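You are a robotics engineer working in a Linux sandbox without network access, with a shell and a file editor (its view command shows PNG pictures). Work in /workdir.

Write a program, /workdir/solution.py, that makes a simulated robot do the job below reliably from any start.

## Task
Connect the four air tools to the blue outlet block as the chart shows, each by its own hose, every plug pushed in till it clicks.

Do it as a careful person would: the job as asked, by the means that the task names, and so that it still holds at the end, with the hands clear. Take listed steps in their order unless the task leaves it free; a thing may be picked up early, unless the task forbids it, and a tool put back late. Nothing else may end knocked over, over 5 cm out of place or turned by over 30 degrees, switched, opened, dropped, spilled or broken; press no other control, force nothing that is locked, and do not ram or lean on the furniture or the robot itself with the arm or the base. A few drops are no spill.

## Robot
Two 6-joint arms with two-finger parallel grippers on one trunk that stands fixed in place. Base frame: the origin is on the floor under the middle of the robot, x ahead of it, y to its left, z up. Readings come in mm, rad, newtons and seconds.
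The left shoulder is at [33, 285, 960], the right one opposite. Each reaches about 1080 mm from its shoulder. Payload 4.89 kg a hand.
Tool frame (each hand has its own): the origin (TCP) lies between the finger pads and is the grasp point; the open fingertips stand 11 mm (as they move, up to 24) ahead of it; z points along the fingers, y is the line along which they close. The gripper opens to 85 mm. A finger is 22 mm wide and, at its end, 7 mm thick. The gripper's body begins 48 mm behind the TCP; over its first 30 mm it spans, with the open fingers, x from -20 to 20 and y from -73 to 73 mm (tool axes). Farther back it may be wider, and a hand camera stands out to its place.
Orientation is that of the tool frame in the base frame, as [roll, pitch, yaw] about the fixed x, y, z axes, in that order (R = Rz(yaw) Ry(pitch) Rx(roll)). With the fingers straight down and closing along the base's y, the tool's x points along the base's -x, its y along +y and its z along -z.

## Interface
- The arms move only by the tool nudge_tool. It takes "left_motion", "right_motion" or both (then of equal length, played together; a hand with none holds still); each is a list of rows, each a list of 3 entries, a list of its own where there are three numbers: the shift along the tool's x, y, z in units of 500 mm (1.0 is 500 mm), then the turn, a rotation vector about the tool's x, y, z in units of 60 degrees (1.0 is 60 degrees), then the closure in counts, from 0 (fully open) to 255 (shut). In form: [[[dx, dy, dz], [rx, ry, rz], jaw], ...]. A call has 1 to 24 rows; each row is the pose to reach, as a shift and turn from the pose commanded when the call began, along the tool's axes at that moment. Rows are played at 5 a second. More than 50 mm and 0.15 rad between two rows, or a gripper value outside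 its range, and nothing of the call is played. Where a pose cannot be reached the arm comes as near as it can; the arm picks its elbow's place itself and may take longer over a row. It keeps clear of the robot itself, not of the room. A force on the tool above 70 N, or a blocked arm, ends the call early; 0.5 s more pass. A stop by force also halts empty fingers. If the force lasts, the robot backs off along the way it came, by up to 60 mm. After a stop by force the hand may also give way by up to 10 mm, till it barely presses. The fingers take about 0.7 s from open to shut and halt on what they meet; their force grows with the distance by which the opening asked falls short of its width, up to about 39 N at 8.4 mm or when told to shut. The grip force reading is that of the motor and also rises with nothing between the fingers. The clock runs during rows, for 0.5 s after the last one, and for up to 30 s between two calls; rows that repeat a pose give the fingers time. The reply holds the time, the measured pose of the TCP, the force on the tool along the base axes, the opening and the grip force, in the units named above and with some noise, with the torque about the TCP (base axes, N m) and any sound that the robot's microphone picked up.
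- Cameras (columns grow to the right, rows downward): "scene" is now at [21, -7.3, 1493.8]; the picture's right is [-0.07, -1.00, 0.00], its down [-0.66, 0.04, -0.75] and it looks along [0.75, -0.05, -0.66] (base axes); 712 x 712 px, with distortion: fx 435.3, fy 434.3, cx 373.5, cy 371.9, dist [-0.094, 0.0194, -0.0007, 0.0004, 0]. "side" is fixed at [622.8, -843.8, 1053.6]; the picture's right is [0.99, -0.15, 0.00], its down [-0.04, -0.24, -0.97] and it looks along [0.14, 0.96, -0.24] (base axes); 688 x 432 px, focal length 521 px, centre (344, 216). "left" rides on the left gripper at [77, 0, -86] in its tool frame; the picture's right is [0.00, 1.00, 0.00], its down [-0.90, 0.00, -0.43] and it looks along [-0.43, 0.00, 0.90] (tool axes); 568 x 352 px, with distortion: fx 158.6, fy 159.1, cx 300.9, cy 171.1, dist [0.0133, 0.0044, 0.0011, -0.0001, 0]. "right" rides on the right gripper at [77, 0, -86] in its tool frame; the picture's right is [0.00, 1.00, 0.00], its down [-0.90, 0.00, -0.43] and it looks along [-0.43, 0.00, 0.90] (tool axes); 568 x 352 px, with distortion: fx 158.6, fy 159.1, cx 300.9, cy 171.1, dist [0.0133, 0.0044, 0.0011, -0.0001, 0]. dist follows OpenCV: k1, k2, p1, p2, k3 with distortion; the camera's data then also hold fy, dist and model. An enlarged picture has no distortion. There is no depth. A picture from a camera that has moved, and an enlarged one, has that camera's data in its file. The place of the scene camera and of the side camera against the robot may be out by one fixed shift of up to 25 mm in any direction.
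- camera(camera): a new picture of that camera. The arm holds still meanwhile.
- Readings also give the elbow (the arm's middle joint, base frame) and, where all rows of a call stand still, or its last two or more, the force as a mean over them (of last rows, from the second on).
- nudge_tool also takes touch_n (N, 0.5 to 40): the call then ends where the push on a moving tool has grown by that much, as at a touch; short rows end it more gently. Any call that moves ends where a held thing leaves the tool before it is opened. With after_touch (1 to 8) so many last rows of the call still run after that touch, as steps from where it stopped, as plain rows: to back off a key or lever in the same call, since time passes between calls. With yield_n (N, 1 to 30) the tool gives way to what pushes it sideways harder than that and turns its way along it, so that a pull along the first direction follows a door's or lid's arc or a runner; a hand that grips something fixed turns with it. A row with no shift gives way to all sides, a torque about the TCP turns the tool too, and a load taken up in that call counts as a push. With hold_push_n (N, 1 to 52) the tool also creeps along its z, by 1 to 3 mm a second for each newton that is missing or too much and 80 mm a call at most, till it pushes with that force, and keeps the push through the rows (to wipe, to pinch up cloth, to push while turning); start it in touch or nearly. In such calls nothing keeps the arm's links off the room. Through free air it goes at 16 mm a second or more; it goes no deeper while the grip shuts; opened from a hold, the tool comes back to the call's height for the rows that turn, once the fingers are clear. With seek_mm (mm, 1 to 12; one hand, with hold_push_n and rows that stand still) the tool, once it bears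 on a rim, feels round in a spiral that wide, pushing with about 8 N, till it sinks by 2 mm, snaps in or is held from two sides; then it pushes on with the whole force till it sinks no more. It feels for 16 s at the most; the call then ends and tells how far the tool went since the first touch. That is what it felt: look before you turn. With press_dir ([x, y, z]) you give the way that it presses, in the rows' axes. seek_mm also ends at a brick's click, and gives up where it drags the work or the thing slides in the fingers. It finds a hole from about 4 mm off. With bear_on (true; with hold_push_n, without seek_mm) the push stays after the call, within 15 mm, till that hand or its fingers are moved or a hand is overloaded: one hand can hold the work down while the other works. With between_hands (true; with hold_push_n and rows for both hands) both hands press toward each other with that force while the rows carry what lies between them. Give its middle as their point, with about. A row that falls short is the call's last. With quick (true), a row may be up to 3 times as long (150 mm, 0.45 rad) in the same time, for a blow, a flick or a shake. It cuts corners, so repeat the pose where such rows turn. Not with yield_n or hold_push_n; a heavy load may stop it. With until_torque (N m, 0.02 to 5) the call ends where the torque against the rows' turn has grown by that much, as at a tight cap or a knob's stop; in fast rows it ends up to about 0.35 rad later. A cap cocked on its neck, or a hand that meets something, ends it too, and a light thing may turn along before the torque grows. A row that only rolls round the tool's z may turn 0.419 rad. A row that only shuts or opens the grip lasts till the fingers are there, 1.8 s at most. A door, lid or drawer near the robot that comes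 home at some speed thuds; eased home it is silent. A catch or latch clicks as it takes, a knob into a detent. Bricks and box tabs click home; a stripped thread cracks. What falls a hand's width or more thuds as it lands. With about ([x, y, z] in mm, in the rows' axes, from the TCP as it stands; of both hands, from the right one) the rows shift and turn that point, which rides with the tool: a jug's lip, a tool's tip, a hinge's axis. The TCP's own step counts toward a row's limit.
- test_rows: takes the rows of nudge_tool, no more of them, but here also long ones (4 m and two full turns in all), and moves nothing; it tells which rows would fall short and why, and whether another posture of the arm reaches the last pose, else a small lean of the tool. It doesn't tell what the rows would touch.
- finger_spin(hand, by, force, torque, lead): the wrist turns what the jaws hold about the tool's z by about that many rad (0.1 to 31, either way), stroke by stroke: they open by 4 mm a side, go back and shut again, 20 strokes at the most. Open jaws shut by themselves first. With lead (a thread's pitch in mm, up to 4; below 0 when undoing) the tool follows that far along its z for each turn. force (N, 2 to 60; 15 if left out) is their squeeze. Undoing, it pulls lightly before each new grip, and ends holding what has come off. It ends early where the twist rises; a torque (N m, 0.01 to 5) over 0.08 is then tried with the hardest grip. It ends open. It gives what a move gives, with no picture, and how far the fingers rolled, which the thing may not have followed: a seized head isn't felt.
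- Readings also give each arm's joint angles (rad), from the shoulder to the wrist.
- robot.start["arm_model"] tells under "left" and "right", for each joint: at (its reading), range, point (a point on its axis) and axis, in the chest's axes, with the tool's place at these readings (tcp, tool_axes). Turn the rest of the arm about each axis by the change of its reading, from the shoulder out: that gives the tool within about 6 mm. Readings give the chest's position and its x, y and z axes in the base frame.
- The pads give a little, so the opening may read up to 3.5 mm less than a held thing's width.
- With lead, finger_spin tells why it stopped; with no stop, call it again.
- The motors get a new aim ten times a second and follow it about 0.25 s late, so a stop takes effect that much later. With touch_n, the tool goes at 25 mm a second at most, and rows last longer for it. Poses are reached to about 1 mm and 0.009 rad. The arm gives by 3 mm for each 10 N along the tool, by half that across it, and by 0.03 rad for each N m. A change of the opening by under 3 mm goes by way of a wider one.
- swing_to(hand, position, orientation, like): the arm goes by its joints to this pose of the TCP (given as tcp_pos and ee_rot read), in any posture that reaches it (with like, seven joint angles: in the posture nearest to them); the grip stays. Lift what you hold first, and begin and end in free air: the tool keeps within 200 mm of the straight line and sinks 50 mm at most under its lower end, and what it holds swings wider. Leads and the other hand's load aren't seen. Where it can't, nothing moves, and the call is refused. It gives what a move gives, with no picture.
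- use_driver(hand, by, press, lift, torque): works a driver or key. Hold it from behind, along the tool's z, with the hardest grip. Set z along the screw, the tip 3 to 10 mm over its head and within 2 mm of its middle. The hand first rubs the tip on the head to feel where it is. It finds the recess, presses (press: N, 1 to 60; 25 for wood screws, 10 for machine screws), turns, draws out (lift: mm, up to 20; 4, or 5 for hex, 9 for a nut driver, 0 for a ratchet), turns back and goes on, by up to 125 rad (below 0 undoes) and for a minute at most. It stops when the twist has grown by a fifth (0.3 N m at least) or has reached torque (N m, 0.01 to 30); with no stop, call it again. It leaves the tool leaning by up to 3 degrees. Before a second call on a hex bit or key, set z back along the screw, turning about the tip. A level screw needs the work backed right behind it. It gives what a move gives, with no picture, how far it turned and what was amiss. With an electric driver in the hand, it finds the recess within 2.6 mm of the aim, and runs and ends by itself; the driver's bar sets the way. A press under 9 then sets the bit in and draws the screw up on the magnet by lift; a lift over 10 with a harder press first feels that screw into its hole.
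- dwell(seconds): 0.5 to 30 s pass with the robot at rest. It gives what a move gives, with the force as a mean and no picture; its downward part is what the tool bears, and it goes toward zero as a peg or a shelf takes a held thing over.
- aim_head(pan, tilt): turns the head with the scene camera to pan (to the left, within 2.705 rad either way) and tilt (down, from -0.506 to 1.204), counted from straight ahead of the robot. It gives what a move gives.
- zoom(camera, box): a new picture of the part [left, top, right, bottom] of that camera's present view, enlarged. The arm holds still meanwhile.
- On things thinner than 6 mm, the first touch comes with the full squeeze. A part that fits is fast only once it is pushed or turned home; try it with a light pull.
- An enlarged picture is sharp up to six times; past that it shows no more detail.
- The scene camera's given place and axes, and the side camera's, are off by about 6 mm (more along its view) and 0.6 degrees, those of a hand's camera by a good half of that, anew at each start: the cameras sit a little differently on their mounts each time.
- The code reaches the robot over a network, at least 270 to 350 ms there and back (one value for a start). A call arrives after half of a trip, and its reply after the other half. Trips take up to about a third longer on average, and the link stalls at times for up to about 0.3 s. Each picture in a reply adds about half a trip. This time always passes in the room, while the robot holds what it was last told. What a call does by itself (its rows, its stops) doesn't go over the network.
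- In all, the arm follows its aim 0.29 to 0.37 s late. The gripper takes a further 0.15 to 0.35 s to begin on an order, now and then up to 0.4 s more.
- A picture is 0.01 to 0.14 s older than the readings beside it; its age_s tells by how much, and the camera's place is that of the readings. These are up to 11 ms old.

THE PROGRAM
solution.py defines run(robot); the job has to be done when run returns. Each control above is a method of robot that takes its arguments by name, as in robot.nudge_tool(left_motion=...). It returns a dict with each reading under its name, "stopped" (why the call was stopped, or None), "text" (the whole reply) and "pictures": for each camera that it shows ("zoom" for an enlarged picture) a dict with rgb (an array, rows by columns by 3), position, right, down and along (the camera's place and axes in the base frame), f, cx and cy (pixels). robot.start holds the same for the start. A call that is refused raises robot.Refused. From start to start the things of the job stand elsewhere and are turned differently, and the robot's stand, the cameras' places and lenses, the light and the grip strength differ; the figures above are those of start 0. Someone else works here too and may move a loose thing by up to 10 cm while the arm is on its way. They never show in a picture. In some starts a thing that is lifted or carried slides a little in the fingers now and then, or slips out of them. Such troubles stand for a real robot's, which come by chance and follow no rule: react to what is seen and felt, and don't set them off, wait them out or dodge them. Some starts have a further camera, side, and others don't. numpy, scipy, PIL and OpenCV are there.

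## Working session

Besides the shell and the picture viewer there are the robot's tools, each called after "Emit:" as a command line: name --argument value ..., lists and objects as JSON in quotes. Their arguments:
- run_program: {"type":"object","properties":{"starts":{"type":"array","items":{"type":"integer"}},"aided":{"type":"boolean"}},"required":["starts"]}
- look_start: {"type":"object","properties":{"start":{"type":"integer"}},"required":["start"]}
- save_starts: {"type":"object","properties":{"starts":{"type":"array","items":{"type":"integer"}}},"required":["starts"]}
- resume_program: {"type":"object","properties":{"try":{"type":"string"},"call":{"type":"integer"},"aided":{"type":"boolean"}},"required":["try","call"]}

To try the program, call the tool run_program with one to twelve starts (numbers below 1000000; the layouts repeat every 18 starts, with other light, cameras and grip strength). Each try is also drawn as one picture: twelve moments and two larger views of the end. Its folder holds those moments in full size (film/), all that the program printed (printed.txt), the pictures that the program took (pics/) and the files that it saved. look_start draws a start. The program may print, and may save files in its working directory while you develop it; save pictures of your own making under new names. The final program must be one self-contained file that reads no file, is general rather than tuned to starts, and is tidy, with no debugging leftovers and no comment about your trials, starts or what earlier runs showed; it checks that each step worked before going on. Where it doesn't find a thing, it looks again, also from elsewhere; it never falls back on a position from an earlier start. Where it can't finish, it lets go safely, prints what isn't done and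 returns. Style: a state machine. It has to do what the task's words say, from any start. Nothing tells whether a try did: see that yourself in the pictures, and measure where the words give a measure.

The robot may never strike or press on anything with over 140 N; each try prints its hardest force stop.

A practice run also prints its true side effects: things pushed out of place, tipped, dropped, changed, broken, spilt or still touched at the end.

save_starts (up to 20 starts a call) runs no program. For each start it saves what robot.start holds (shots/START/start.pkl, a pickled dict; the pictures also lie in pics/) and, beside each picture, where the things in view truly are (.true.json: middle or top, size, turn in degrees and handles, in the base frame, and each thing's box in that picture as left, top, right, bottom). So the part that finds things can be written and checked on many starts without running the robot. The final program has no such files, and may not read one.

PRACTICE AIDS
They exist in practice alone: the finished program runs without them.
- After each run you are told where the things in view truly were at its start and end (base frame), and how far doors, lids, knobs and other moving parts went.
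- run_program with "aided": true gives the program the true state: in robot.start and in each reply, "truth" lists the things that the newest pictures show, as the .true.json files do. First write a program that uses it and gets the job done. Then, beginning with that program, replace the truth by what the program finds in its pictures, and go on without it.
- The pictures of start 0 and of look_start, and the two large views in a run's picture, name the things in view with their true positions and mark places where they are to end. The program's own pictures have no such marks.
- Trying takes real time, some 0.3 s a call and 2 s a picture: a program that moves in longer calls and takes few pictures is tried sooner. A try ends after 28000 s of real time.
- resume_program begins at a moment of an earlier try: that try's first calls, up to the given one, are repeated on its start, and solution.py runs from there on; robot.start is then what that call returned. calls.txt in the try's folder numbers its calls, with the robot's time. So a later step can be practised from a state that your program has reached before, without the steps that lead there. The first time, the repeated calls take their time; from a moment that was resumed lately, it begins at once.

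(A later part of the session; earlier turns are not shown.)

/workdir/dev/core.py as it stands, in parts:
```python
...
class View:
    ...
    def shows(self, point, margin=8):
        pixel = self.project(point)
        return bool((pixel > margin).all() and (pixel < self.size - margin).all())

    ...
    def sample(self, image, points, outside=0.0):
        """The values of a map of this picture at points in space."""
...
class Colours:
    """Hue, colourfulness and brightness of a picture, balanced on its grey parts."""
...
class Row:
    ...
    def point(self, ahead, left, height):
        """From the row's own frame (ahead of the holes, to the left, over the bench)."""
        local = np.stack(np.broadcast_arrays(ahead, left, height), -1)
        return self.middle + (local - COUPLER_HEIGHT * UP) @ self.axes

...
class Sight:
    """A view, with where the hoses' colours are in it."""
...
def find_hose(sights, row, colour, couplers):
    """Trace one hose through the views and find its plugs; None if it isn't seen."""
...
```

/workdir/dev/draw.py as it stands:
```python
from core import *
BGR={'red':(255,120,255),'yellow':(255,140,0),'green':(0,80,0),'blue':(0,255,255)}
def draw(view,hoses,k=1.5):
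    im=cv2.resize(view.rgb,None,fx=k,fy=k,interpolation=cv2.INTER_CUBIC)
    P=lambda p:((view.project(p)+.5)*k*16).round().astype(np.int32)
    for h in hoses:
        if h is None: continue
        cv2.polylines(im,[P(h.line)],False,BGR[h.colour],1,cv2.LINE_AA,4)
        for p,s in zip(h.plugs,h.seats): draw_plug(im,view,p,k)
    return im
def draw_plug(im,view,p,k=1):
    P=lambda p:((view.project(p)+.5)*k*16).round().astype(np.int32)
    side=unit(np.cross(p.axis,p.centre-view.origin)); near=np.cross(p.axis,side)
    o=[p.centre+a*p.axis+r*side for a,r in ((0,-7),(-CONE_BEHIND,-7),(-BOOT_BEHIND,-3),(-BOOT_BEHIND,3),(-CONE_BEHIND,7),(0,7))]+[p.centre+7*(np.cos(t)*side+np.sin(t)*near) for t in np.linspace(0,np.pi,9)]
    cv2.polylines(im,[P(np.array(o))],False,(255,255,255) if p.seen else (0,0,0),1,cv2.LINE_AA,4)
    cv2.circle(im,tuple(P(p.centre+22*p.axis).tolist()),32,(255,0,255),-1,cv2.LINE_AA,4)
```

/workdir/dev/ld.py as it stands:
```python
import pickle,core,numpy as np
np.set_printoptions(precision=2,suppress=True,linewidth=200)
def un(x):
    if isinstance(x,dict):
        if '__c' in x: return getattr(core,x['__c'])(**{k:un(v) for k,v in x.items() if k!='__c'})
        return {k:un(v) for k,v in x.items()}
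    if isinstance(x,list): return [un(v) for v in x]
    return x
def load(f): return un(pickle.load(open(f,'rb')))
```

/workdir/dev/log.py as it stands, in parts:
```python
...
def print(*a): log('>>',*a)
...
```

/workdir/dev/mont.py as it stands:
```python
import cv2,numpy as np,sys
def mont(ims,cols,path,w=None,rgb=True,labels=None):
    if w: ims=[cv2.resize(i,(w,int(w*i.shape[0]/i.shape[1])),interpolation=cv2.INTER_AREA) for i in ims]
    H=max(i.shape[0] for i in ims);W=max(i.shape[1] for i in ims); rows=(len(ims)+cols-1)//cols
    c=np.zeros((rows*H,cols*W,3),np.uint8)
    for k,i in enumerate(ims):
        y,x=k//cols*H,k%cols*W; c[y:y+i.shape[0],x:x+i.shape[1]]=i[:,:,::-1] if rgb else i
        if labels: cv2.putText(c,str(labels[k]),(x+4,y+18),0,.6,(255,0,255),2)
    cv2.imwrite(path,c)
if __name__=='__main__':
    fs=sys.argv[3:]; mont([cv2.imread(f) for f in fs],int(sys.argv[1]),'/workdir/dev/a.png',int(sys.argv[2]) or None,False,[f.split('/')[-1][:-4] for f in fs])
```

```bash
cd /workdir/runs/008_start18 && awk '/green hose has clicked into coupler 2/{f=1} f' log.txt | grep -vE "^   c[0-9]+ .* gap [0-9.]+ *$|^-- (choose|approach|take|carry|line_up|push|try_pull|withdraw|lay_down)" | head -95 | cut -c1-200; grep -m1 "stopped in row" calls.txt | cut -c1-600; cd /workdir/dev; cat > sv.py <<'EOF'
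"""sv.py run idx[,idx..] [views] [re] : draw surveys"""
from ld import *
from draw import *
from mont import mont
import sys,glob
CON={'yellow':[1,5],'blue':[4,7],'red':[0,3],'green':[2,6]}
D=load(glob.glob(f'../runs/{sys.argv[1]}*/d.pkl')[0]); S=[d for d in D if d['kind']=='survey']
vs=[int(c) for c in (sys.argv[3] if len(sys.argv)>3 else '0123')]
ims=[];L=[]
for i in map(int,sys.argv[2].split(',')):
    d=S[i]; H=d['hoses']
    if 're' in sys.argv:
        si=[Sight(v) for v in d['views']]; H=[find_hose(si,d['row'],c,CON[c]) for c in CON]
    if 'raw' in sys.argv: H=[]
    for k in vs: ims.append(draw(d['views'][k],H,1.5 if len(vs)*len(sys.argv[2].split(','))<=6 else 1.1)); L.append(f"{i} c{d['call']}")
mont(ims,2 if len(ims)<=6 else 3,'a.png',labels=L)
EOF
python - <<'EOF'
from ld import *
D=load('../runs/008_start18/d.pkl'); S=[d for d in D if d['kind']=='survey']
print([(i,d['call'],sum(s is not None for h in d['hoses'] for s in h.seats)) for i,d in enumerate(S)])
EOF
```

```text
>> The green hose has clicked into coupler 2.
-- survey c140 t268
    yellow 61  [1, None] [-12.2 159.5  43.8] y0 q0.73 [ -15.5 -196.1    7. ] y-46 q0.67
    blue 61  [None, None] [-155.5 -333.4    7. ] y-86 q0.75 [-185.4  144.2    7. ] y88 q0.63
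    red 65 NOTWHOLE [0, None] [-12.2 224.5  43.8] y-0 q0.75 [ 3.3 55.6 26. ] y66 q0.14
    green 61  [2, None] [-12.1  75.1  44.1] y0 q0.79 [ -33.2 -206.3    7. ] y-37 q0.77
-- survey c146 t275
    yellow 61  [1, None] [-11.9 159.7  43.7] y-0 q0.74 [ -15.  -196.4    7. ] y-46 q0.64
    blue 62  [None, None] [-186.   144.8    7. ] y88 q0.63 [-155.2 -333.8    7. ] y-85 q0.72
    red 65 NOTWHOLE [0, None] [-12.  224.7  43.6] y-1 q0.73 [ 4.3 56.8 25. ] y65 q0.13
    green 61  [2, None] [-11.9  75.2  43.9] y-0 q0.78 [ -32.6 -206.3    7. ] y-36 q0.74
   TASK yellow 5 right tilt 0 hose [ -49.  -155.9   24. ] RELOC to [-70.7 -61.2  28. ]
-- survey c162 t308
    yellow 61  [1, None] [-12.4 159.4  43.9] y0 q0.73 [-32.6 -99.    7. ] y-39 q0.76
    blue 62  [None, None] [-155.4 -333.2    7. ] y-86 q0.74 [-202.5  143.9    7. ] y91 q0.64
    red 65 NOTWHOLE [0, None] [-12.3 224.4  43.7] y-0 q0.75 [ 6.6 49.3 29.4] y33 q0.18
    green 61  [2, None] [-12.3  75.   44. ] y0 q0.79 [ -33.2 -206.3    7. ] y-37 q0.77
-- survey c168 t316
    yellow 61  [1, None] [-12.1 159.5  43.8] y0 q0.74 [-32.3 -99.1   7. ] y-39 q0.72
    blue 62  [None, None] [-155.2 -333.7    7. ] y-86 q0.72 [-202.9  144.2    7. ] y93 q0.64
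    red 65 NOTWHOLE [0, None] [-12.2 224.4  43.7] y-0 q0.74 [ 3.9 56.3 24.9] y66 q0.13
    green 61  [2, None] [-12.   75.   43.9] y0 q0.78 [ -32.9 -206.4    7. ] y-36 q0.75
   TASK green 6 right tilt 12 plug [ -37.3 -203.1   25.9] 
   fit approach [-2.1 -0.6  0. ] dyaw -0.02 dpitch 0.00 q 0.81
   fit line_up [-1.5  0.5 -0.8] dyaw -0.00 dpitch 0.00 q 0.57
   c189 t356 r 16 {'touch_n': 26.0} [ 867.6 -200.6  811.4] e [-8.4 -0.6  6.1] F [-4.2  0.3  3.7] gap 0.0 stopped in row 16 (right hand): the force on the tool changed by as much as was asked; the comm
>> The green hose: the plug slipped out.
-- survey c191 t360
    yellow 61  [1, None] [-12.4 159.8  44. ] y-0 q0.73 [-32.3 -98.8   7. ] y-39 q0.75
    blue 61  [None, None] [-155.2 -333.2    7. ] y-86 q0.74 [-202.6  144.2    7. ] y92 q0.62
    red 65 NOTWHOLE [0, None] [-12.3 224.6  43.9] y-1 q0.74 [ 5.6 -3.2 23.7] y-64 q0.13
    green 61  [2, 6] [-12.1  75.3  44. ] y0 q0.78 [ -20.7 -160.4   43.5] y1 q0.42
-- survey c197 t367
    yellow 61  [1, None] [-12.1 159.6  43.8] y-0 q0.74 [-32.3 -98.9   7. ] y-39 q0.73
    blue 61  [None, None] [-155.  -333.6    7. ] y-85 q0.72 [-202.6  144.3    7. ] y91 q0.64
    red 65 NOTWHOLE [0, None] [-12.2 224.5  43.7] y-0 q0.74 [ 6.4 49.  29.7] y48 q0.16
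    green 65  [2, None] [-11.9  75.1  43.9] y0 q0.78 [   4.9 -147.1   21.4] y11 q0.25
   TASK yellow 5 right tilt 0 hose [-65.6 -70.9  24. ] RELOC to [-69.7 -59.1  28. ]
-- survey c213 t401
    yellow 61  [1, None] [-12.3 159.6  43.9] y-0 q0.73 [-35.6 -90.9   7. ] y-38 q0.75
    blue 61  [None, None] [-155.4 -333.4    7. ] y-87 q0.75 [-205.8  144.     7. ] y92 q0.64
    red 65 NOTWHOLE [0, None] [-12.4 224.5  43.7] y-0 q0.75 [ 2.6 54.6 26. ] y66 q0.14
    green 64  [2, None] [-12.2  75.2  44. ] y0 q0.78 [   4.3 -149.5   22.6] y10 q0.25
-- survey c219 t408
    yellow 61  [1, None] [-12.3 159.7  43.7] y-0 q0.74 [-35.6 -90.9   7. ] y-37 q0.72
    blue 62  [None, None] [-155.4 -333.8    7. ] y-86 q0.72 [-206.   144.4    7. ] y92 q0.65
    red 65 NOTWHOLE [0, None] [-12.4 224.6  43.7] y-0 q0.75 [ 6.8  3.3 28.8] y-49 q0.16
    green 64  [2, None] [-12.   75.1  43.8] y0 q0.78 [   2.4 -148.4   23.2] y11 q0.26
   TASK green 6 right tilt 0 hose [ -37.4 -159.7   49.8] RELOC to [ -68.  -208.8   28. ]
>> The green hose: the fingers didn't close on it alone.
-- survey c233 t436
    yellow 61  [1, None] [-12.5 159.5  43.8] y-0 q0.74 [-35.9 -90.8   7. ] y-37 q0.76
    blue 62  [None, None] [-155.3 -333.2    7. ] y-85 q0.75 [-206.   143.9    7. ] y92 q0.65
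    red 65 NOTWHOLE [0, None] [-12.4 224.4  43.9] y-0 q0.75 [ 3.2 55.  26. ] y64 q0.14
    green 61  [2, 6] [-12.3  75.   44. ] y0 q0.79 [ -21.6 -159.5   43.4] y-0 q0.39
-- survey c239 t442
    yellow 61  [1, None] [-12.1 159.6  43.7] y-0 q0.73 [-35.6 -91.2   7. ] y-39 q0.72
    blue 61  [None, None] [-206.   144.5    7. ] y92 q0.64 [-155.  -333.7    7. ] y-85 q0.72
    red 61  [0, 3] [-12.1 224.5  43.6] y-1 q0.74 [-12.   25.1  43.8] y0 q0.81
    green 64  [2, None] [-12.   75.1  43.9] y0 q0.78 [   3.7 -146.5   21.8] y13 q0.26
   TASK yellow 5 right tilt 0 hose [-70.5 -64.6  24. ] RELOC to [-69.7 -59.1  28. ]
-- survey c255 t476
    yellow 61  [1, None] [-12.2 159.8  43.8] y-0 q0.75 [-36.6 -90.1   7. ] y-37 q0.75
    blue 62  [None, None] [-155.5 -333.5    7. ] y-87 q0.75 [-205.8  143.9    7. ] y91 q0.65
    red 65 NOTWHOLE [0, None] [-12.4 224.6  43.8] y-0 q0.75 [ 1.8 53.9 26.9] y67 q0.14
    green 61  [2, 6] [-12.1  75.1  43.9] y0 q0.79 [ -21.5 -159.7   43.5] y-0 q0.40
-- survey c261 t483
    yellow 61  [1, None] [-11.8 159.8  43.7] y-0 q0.73 [-36.4 -90.2   7. ] y-38 q0.72
    blue 61  [None, None] [-205.9  144.4    7. ] y92 q0.65 [-155.2 -333.6    7. ] y-85 q0.73
    red 65 NOTWHOLE [0, None] [-12.  224.6  43.7] y-1 q0.74 [ 1.9 -2.4 25.1] y-70 q0.14
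    green 64  [2, None] [-11.9  75.   43.8] y-0 q0.78 [   2.7 -147.5   22.9] y10 q0.26
   TASK yellow 5 right tilt 6 plug [-39.4 -87.9  25.1] 
   fit approach [-1.6 -0.9  0. ] dyaw -0.03 dpitch 0.00 q 0.82
   fit line_up [-1.4  0.5 -0.1] dyaw -0.01 dpitch 0.01 q 0.67
   c281 t522 r 16 {'touch_n': 26.0} [ 866.4 -115.3  804.8] e [-11.3  -0.2   1. ] F [-3.9  0.3  3.2] gap 15.5 stopped in row 15 (right hand): the force on the tool changed by as much as was asked; the 
>> The yellow hose has clicked into coupler 5.
-- survey c288 t535
    yellow 65 NOTWHOLE [1, None] [-12.5 159.8  43.8] y-1 q0.74 [  6.7 -51.3  24.8] y59 q0.11
    blue 62  [None, None] [-155.3 -333.3    7. ] y-86 q0.76 [-206.   143.9    7. ] y92 q0.62
    red 65 NOTWHOLE [0, None] [-12.6 224.7  43.8] y-0 q0.74 [ 7.1  1.9 27.2] y-51 q0.13
    green 61  [2, 6] [-12.1  75.2  44. ] y0 q0.79 [ -21.5 -159.5   43.4] y-0 q0.42
-- survey c294 t542
    yellow 65 NOTWHOLE [1, None] [-12.1 159.9  43.7] y-1 q0.74 [ 10.5 -55.3  27.6] y24 q0.18
    blue 62  [None, None] [-206.   144.4    7. ] y91 q0.63 [-154.8 -333.9    7. ] y-86 q0.71
    red 65 NOTWHOLE [0, None] [-12.1 224.8  43.6] y-1 q0.73 [ 5.8 48.4 30.3] y50 q0.16
    green 64  [2, None] [-11.8  75.2  43.8] y0 q0.77 [   3.  -146.9   22.7] y12 q0.26
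   TASK green 6 right tilt 0 hose [ -67.7 -154.8   38.9] RELOC to [ -75.1 -157.6   28. ]
-- survey c310 t577
    yellow 65 NOTWHOLE [1, None] [-12.6 159.7  43.9] y-0 q0.73 [  6.1 -51.3  24.2] y60 q0.11
    blue 65 NOTWHOLE [None, None] [-318.7  273.   216.6] y105 q0.14 [-235.6 -114.9   90.5] y-76 q0.27
    red 65 NOTWHOLE [0, None] [-12.5 224.6  43.8] y-0 q0.75 [ 3.  55.4 25.4] y67 q0.13
    green 61  [2, None] [-12.3  75.1  43.9] y0 q0.78 [ -38.4 -194.     7. ] y-33 q0.77
-- survey c316 t584
    yellow 65 NOTWHOLE [1, None] [-11.9 159.8  43.7] y-0 q0.74 [ 10.9 -54.5  26.7] y28 q0.17
    blue 61  [None, None] [-205.9  144.2    7. ] y92 q0.64 [-155.1 -333.6    7. ] y-85 q0.72
[(0, 25, 0), (1, 50, 1), (2, 81, 2), (3, 98, 2), (4, 122, 3), (5, 146, 3), (6, 152, 3), (7, 168, 3), (8, 174, 3), (9, 197, 4), (10, 203, 3), (11, 219, 3), (12, 225, 3), (13, 239, 4), (14, 245, 4), (15, 261, 4), (16, 267, 3), (17, 294, 4), (18, 300, 3), (19, 316, 3), (20, 322, 3), (21, 349, 3), (22, 355, 3), (23, 380, 4), (24, 386, 4), (25, 411, 4), (26, 417, 5), (27, 431, 4), (28, 437, 4), (29, 449, 5), (30, 455, 4), (31, 471, 4), (32, 477, 4), (33, 504, 4), (34, 510, 4), (35, 526, 4), (36, 532, 4), (37, 556, 5), (38, 562, 4), (39, 580, 5), (40, 586, 4), (41, 611, 5), (42, 617, 4), (43, 633, 4), (44, 639, 4), (45, 655, 4), (46, 661, 4), (47, 677, 5), (48, 683, 4), (49, 700, 4), (50, 706, 4), (51, 736, 4), (52, 742, 4), (53, 760, 4), (54, 766, 4), (55, 790, 4), (56, 796, 4), (57, 813, 4), (58, 819, 4), (59, 844, 4), (60, 850, 5), (61, 867, 3), (62, 873, 3), (63, 891, 3), (64, 897, 3), (65, 915, 3), (66, 921, 3), (67, 946, 3), (68, 952, 3), (69, 971, 3), (70, 977, 3), (71, 989, 3), (72, 995, 3), (73, 1009, 3), (74, 1015, 3), (75, 1032, 2), (76, 1038, 2), (77, 1056, 2), (78, 1062, 2), (79, 1077, 2), (80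, 1083, 2), (81, 1098, 2), (82, 1104, 2), (83, 1117, 2), (84, 1123, 2), (85, 1140, 2)]
```

```bash
cd /workdir/dev; python sv.py 008 9,25 012; grep -m1 "stopped in row" ../runs/008_start18/log.txt | cut -c100-600
```

```text
15.6 stopped in row 16 (left hand): the force on the tool changed by as much as was asked; the commanded pose now lies on the row's line, as far along as the tool got snap 
```

View /workdir/dev/a.png

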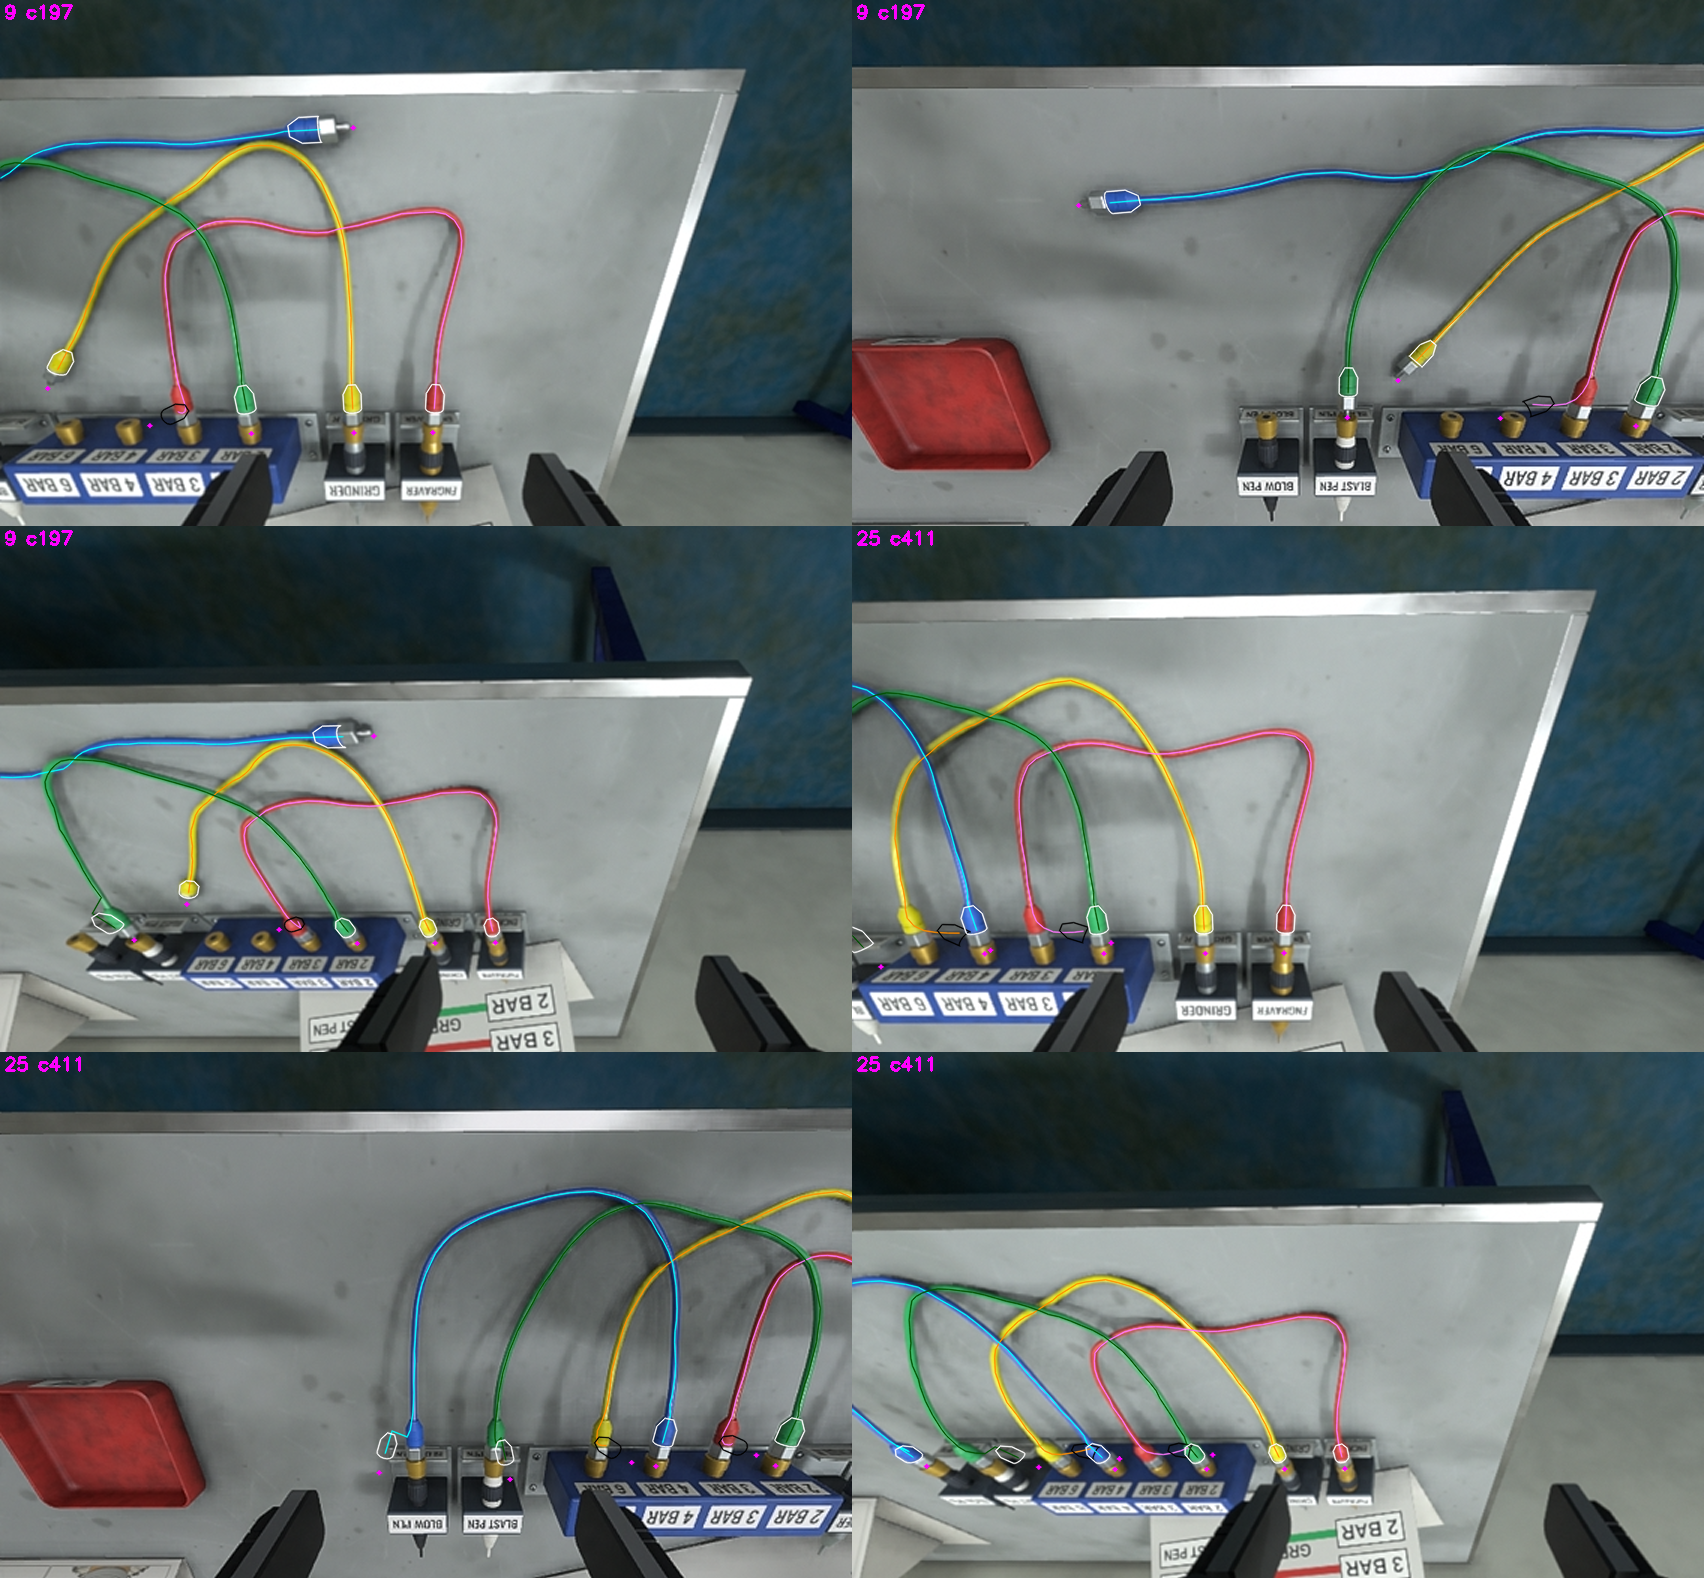

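```bash
cd /workdir/dev; python sv.py 008 2,3,6,7,11,13 1; grep -A22 "TASK green 6 right tilt 12" ../runs/008_start18/log.txt | cut -c1-130
```

```text
   TASK green 6 right tilt 12 plug [ -37.3 -203.1   25.9] 
-- approach c174 t324
   fit approach [-2.1 -0.6  0. ] dyaw -0.02 dpitch 0.00 q 0.81
-- take c176 t330
   c177 t333 r 6  [ 838.9 -239.8  787.6] e [-1.1 -0.4 -1.1] F [ 0.1 -0.1 -0.1] gap 23.5   
   c178 t334 r 3  [ 840.2 -238.6  788.8] e [0.2 0.8 0.1] F [ 0.1  0.3 -0.2] gap 23.5   
   c179 t336 r 3  [ 841.1 -239.2  788.8] e [1.1 0.2 0.1] F [-0.1  0.  -0. ] gap 23.5   
   c180 t338 r 3  [ 839.8 -238.7  788.8] e [-0.2  0.7  0.1] F [ 0.1 -0.1 -0. ] gap 23.5   
   c181 t340 r 5 {'touch_n': 8.0} [ 843.7 -242.3  768.2] e [ 0.  -0.2  1. ] F [0.  0.4 0.1] gap 23.5   
   c182 t342 r 4  [ 843.6 -242.3  768.1] e [-0.1 -0.2  0.9] F [ 0.2 -0.  -0.1] gap 15.4   
-- carry c182 t342
   c183 t345 r 9  [ 835.7 -199.1  832.8] e [-0.8  0.4  0.3] F [-0.5 -0.2 -0.4] gap 15.4   
   c184 t347 r 5  [ 839.5 -197.9  804.6] e [-2.   1.6  0.1] F [ 0.2 -0.  -0.5] gap 15.4   
-- line_up c184 t347
   fit line_up [-1.5  0.5 -0.8] dyaw -0.00 dpitch 0.00 q 0.57
   c186 t349 r 3  [ 843.7 -200.5  806.1] e [ 0.7 -0.5  0.8] F [-0.1  0.  -0.3] gap 15.4   
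   c187 t350 r 3  [ 842.7 -200.2  805.1] e [-0.3 -0.2 -0.2] F [ 0.1 -0.2 -0.1] gap 15.4   
-- push c187 t350
   c188 t352 r 3  [ 853.9 -200.4  805.4] e [ 0.9 -0.4  0.1] F [ 0.2 -0.6 -0.5] gap 15.4   
   c189 t356 r 16 {'touch_n': 26.0} [ 867.6 -200.6  811.4] e [-8.4 -0.6  6.1] F [-4.2  0.3  3.7] gap 0.0 stopped in row 16 (right 
>> The green hose: the plug slipped out.
-- withdraw c189 t356
   c190 t358 r 4  [ 868.6 -200.7  810.8] e [ 1.  -0.1 -0.6] F [-0.2  0.1  0.2] gap 24.2   
```

View /workdir/dev/a.png

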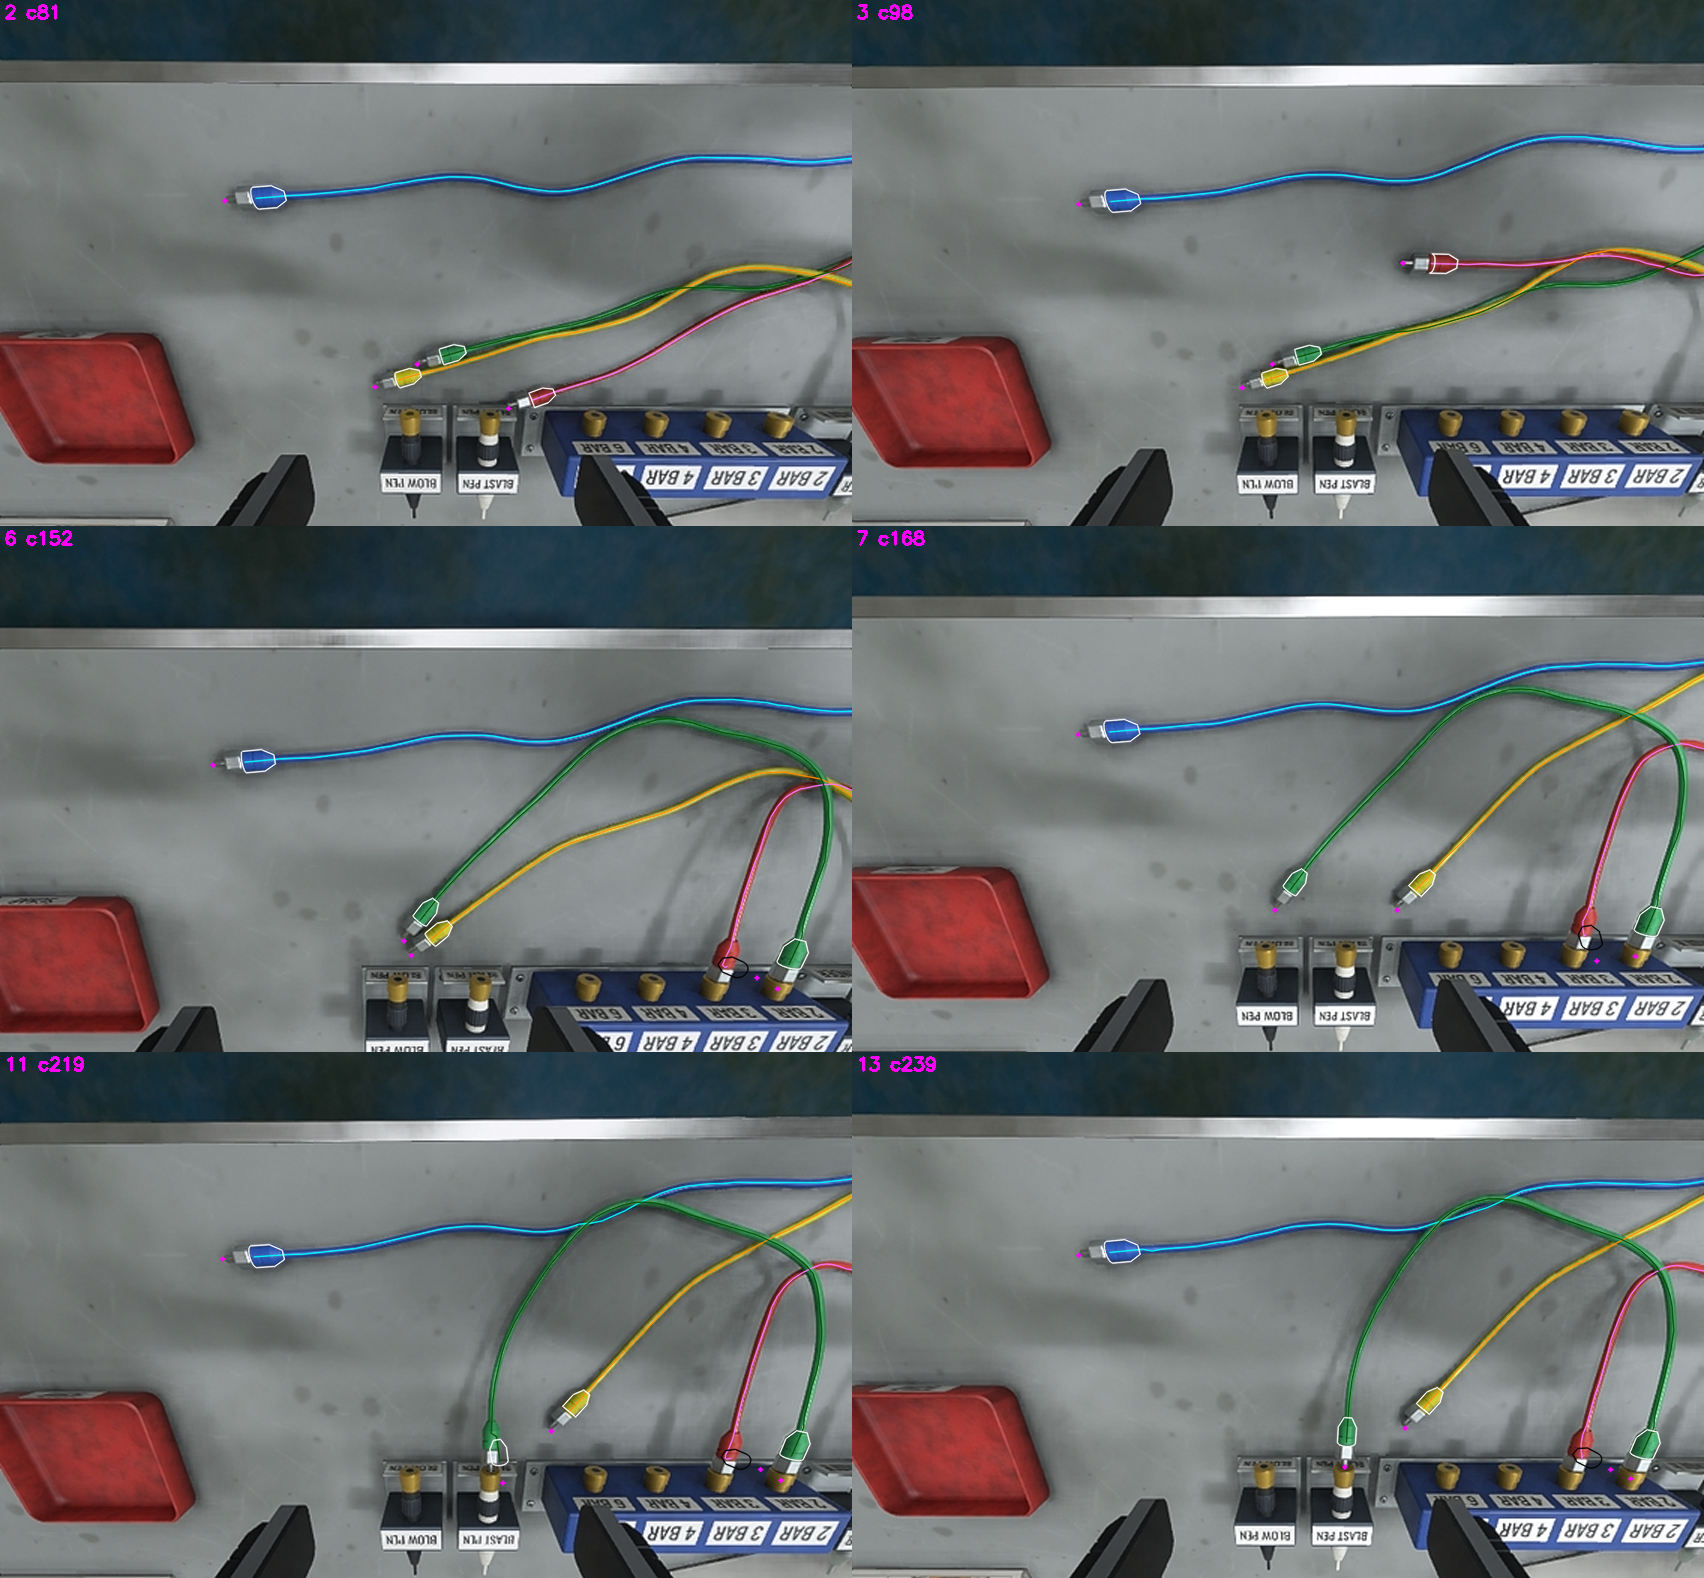

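```bash
cd /workdir/dev; python - <<'EOF'
from ld import *
from core import *
for f,key in (('../runs/008_start18/d.pkl',25),):
    D=load(f); S=[d for d in D if d['kind']=='survey']; d=S[key]; row=d['row']
    h=[h for h in d['hoses'] if h.colour=='blue'][0]
    for v in d['views']:
        C=Colours(v.rgb); P=row.point(21,np.array([-100,-50,0,50,100.]),np.array([[15],[65.]])).reshape(-1,3); P=P[[v.shows(p) for p in P]]
        L=h.line[[v.shows(p) for p in h.line]][::6]
        print('block',v.sample(C.light,P),v.sample(C.vivid,P)); print('hose',v.sample(C.light,L))
for s in (19,20):
    D=load(f'../runs/007_start{s}/d.pkl'); row=D['row']
    for h,v in D['survey']:
        C=Colours(v.rgb); P=row.point(21,np.array([-100,-50,0,50,100.]),np.array([[15],[65.]])).reshape(-1,3); P=P[[v.shows(p) for p in P]]
        print(s,'block',v.sample(C.light,P))
EOF
```

```text
block [0.76 0.88 0.75 0.47 0.57 0.95 1.   1.03 0.92 0.6 ] [0.31 0.2  0.12 0.1  0.3  0.01 0.02 0.02 0.07 0.32]
hose [1.38 1.33 0.99 0.9  0.9 ]
block [0.41 0.38 1.38 0.53 0.59 0.56 0.75 1.06 1.18 1.16] [0.25 0.06 0.04 0.15 0.3  0.33 0.09 0.05 0.03 0.02]
hose [1.26 1.42 1.13 1.08 1.11 1.2  1.32 1.38 1.45 1.57 0.96]
block [0.37 0.48 0.63 1.   0.55 0.85 0.81 0.72 0.61 0.55] [0.21 0.17 0.32 0.4  0.31 0.05 0.07 0.1  0.12 0.32]
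hose [1.28 1.29 1.38 1.18 0.83 1.25 1.07]
block [0.42 0.87 0.47 0.43 0.49 0.57 0.57 0.68 0.69 0.78] [0.26 0.58 0.24 0.26 0.28 0.33 0.17 0.14 0.1  0.06]
hose [1.01 1.06 1.02 1.08 1.28 1.36 1.16 0.92 1.21 1.05 0.4 ]
19 block [0.92 1.11 0.81 0.43 0.49 0.9  0.86 0.7  0.42]
19 block [0.37 0.91 1.01 0.8  0.57 0.54 1.   1.13 1.14 1.07]
19 block [0.36 0.38 0.41 0.46 0.45 0.52 0.45 0.44 0.44 0.43]
19 block [0.36 0.4  0.41 0.46 0.47 0.52 0.84 0.9  0.94 0.91]
20 block [0.68 1.02 0.79 0.8  0.59 1.13 1.16 1.04 0.39]
20 block [0.43 0.96 1.04 0.83 0.57 0.61 1.19 1.3  1.32]
20 block [0.46 0.43 0.49 0.51 0.52 1.14 1.04 0.93 0.74 0.53]
20 block [0.44 0.47 0.48 0.54 0.54 0.6  0.87 0.99 1.08 1.05]
```

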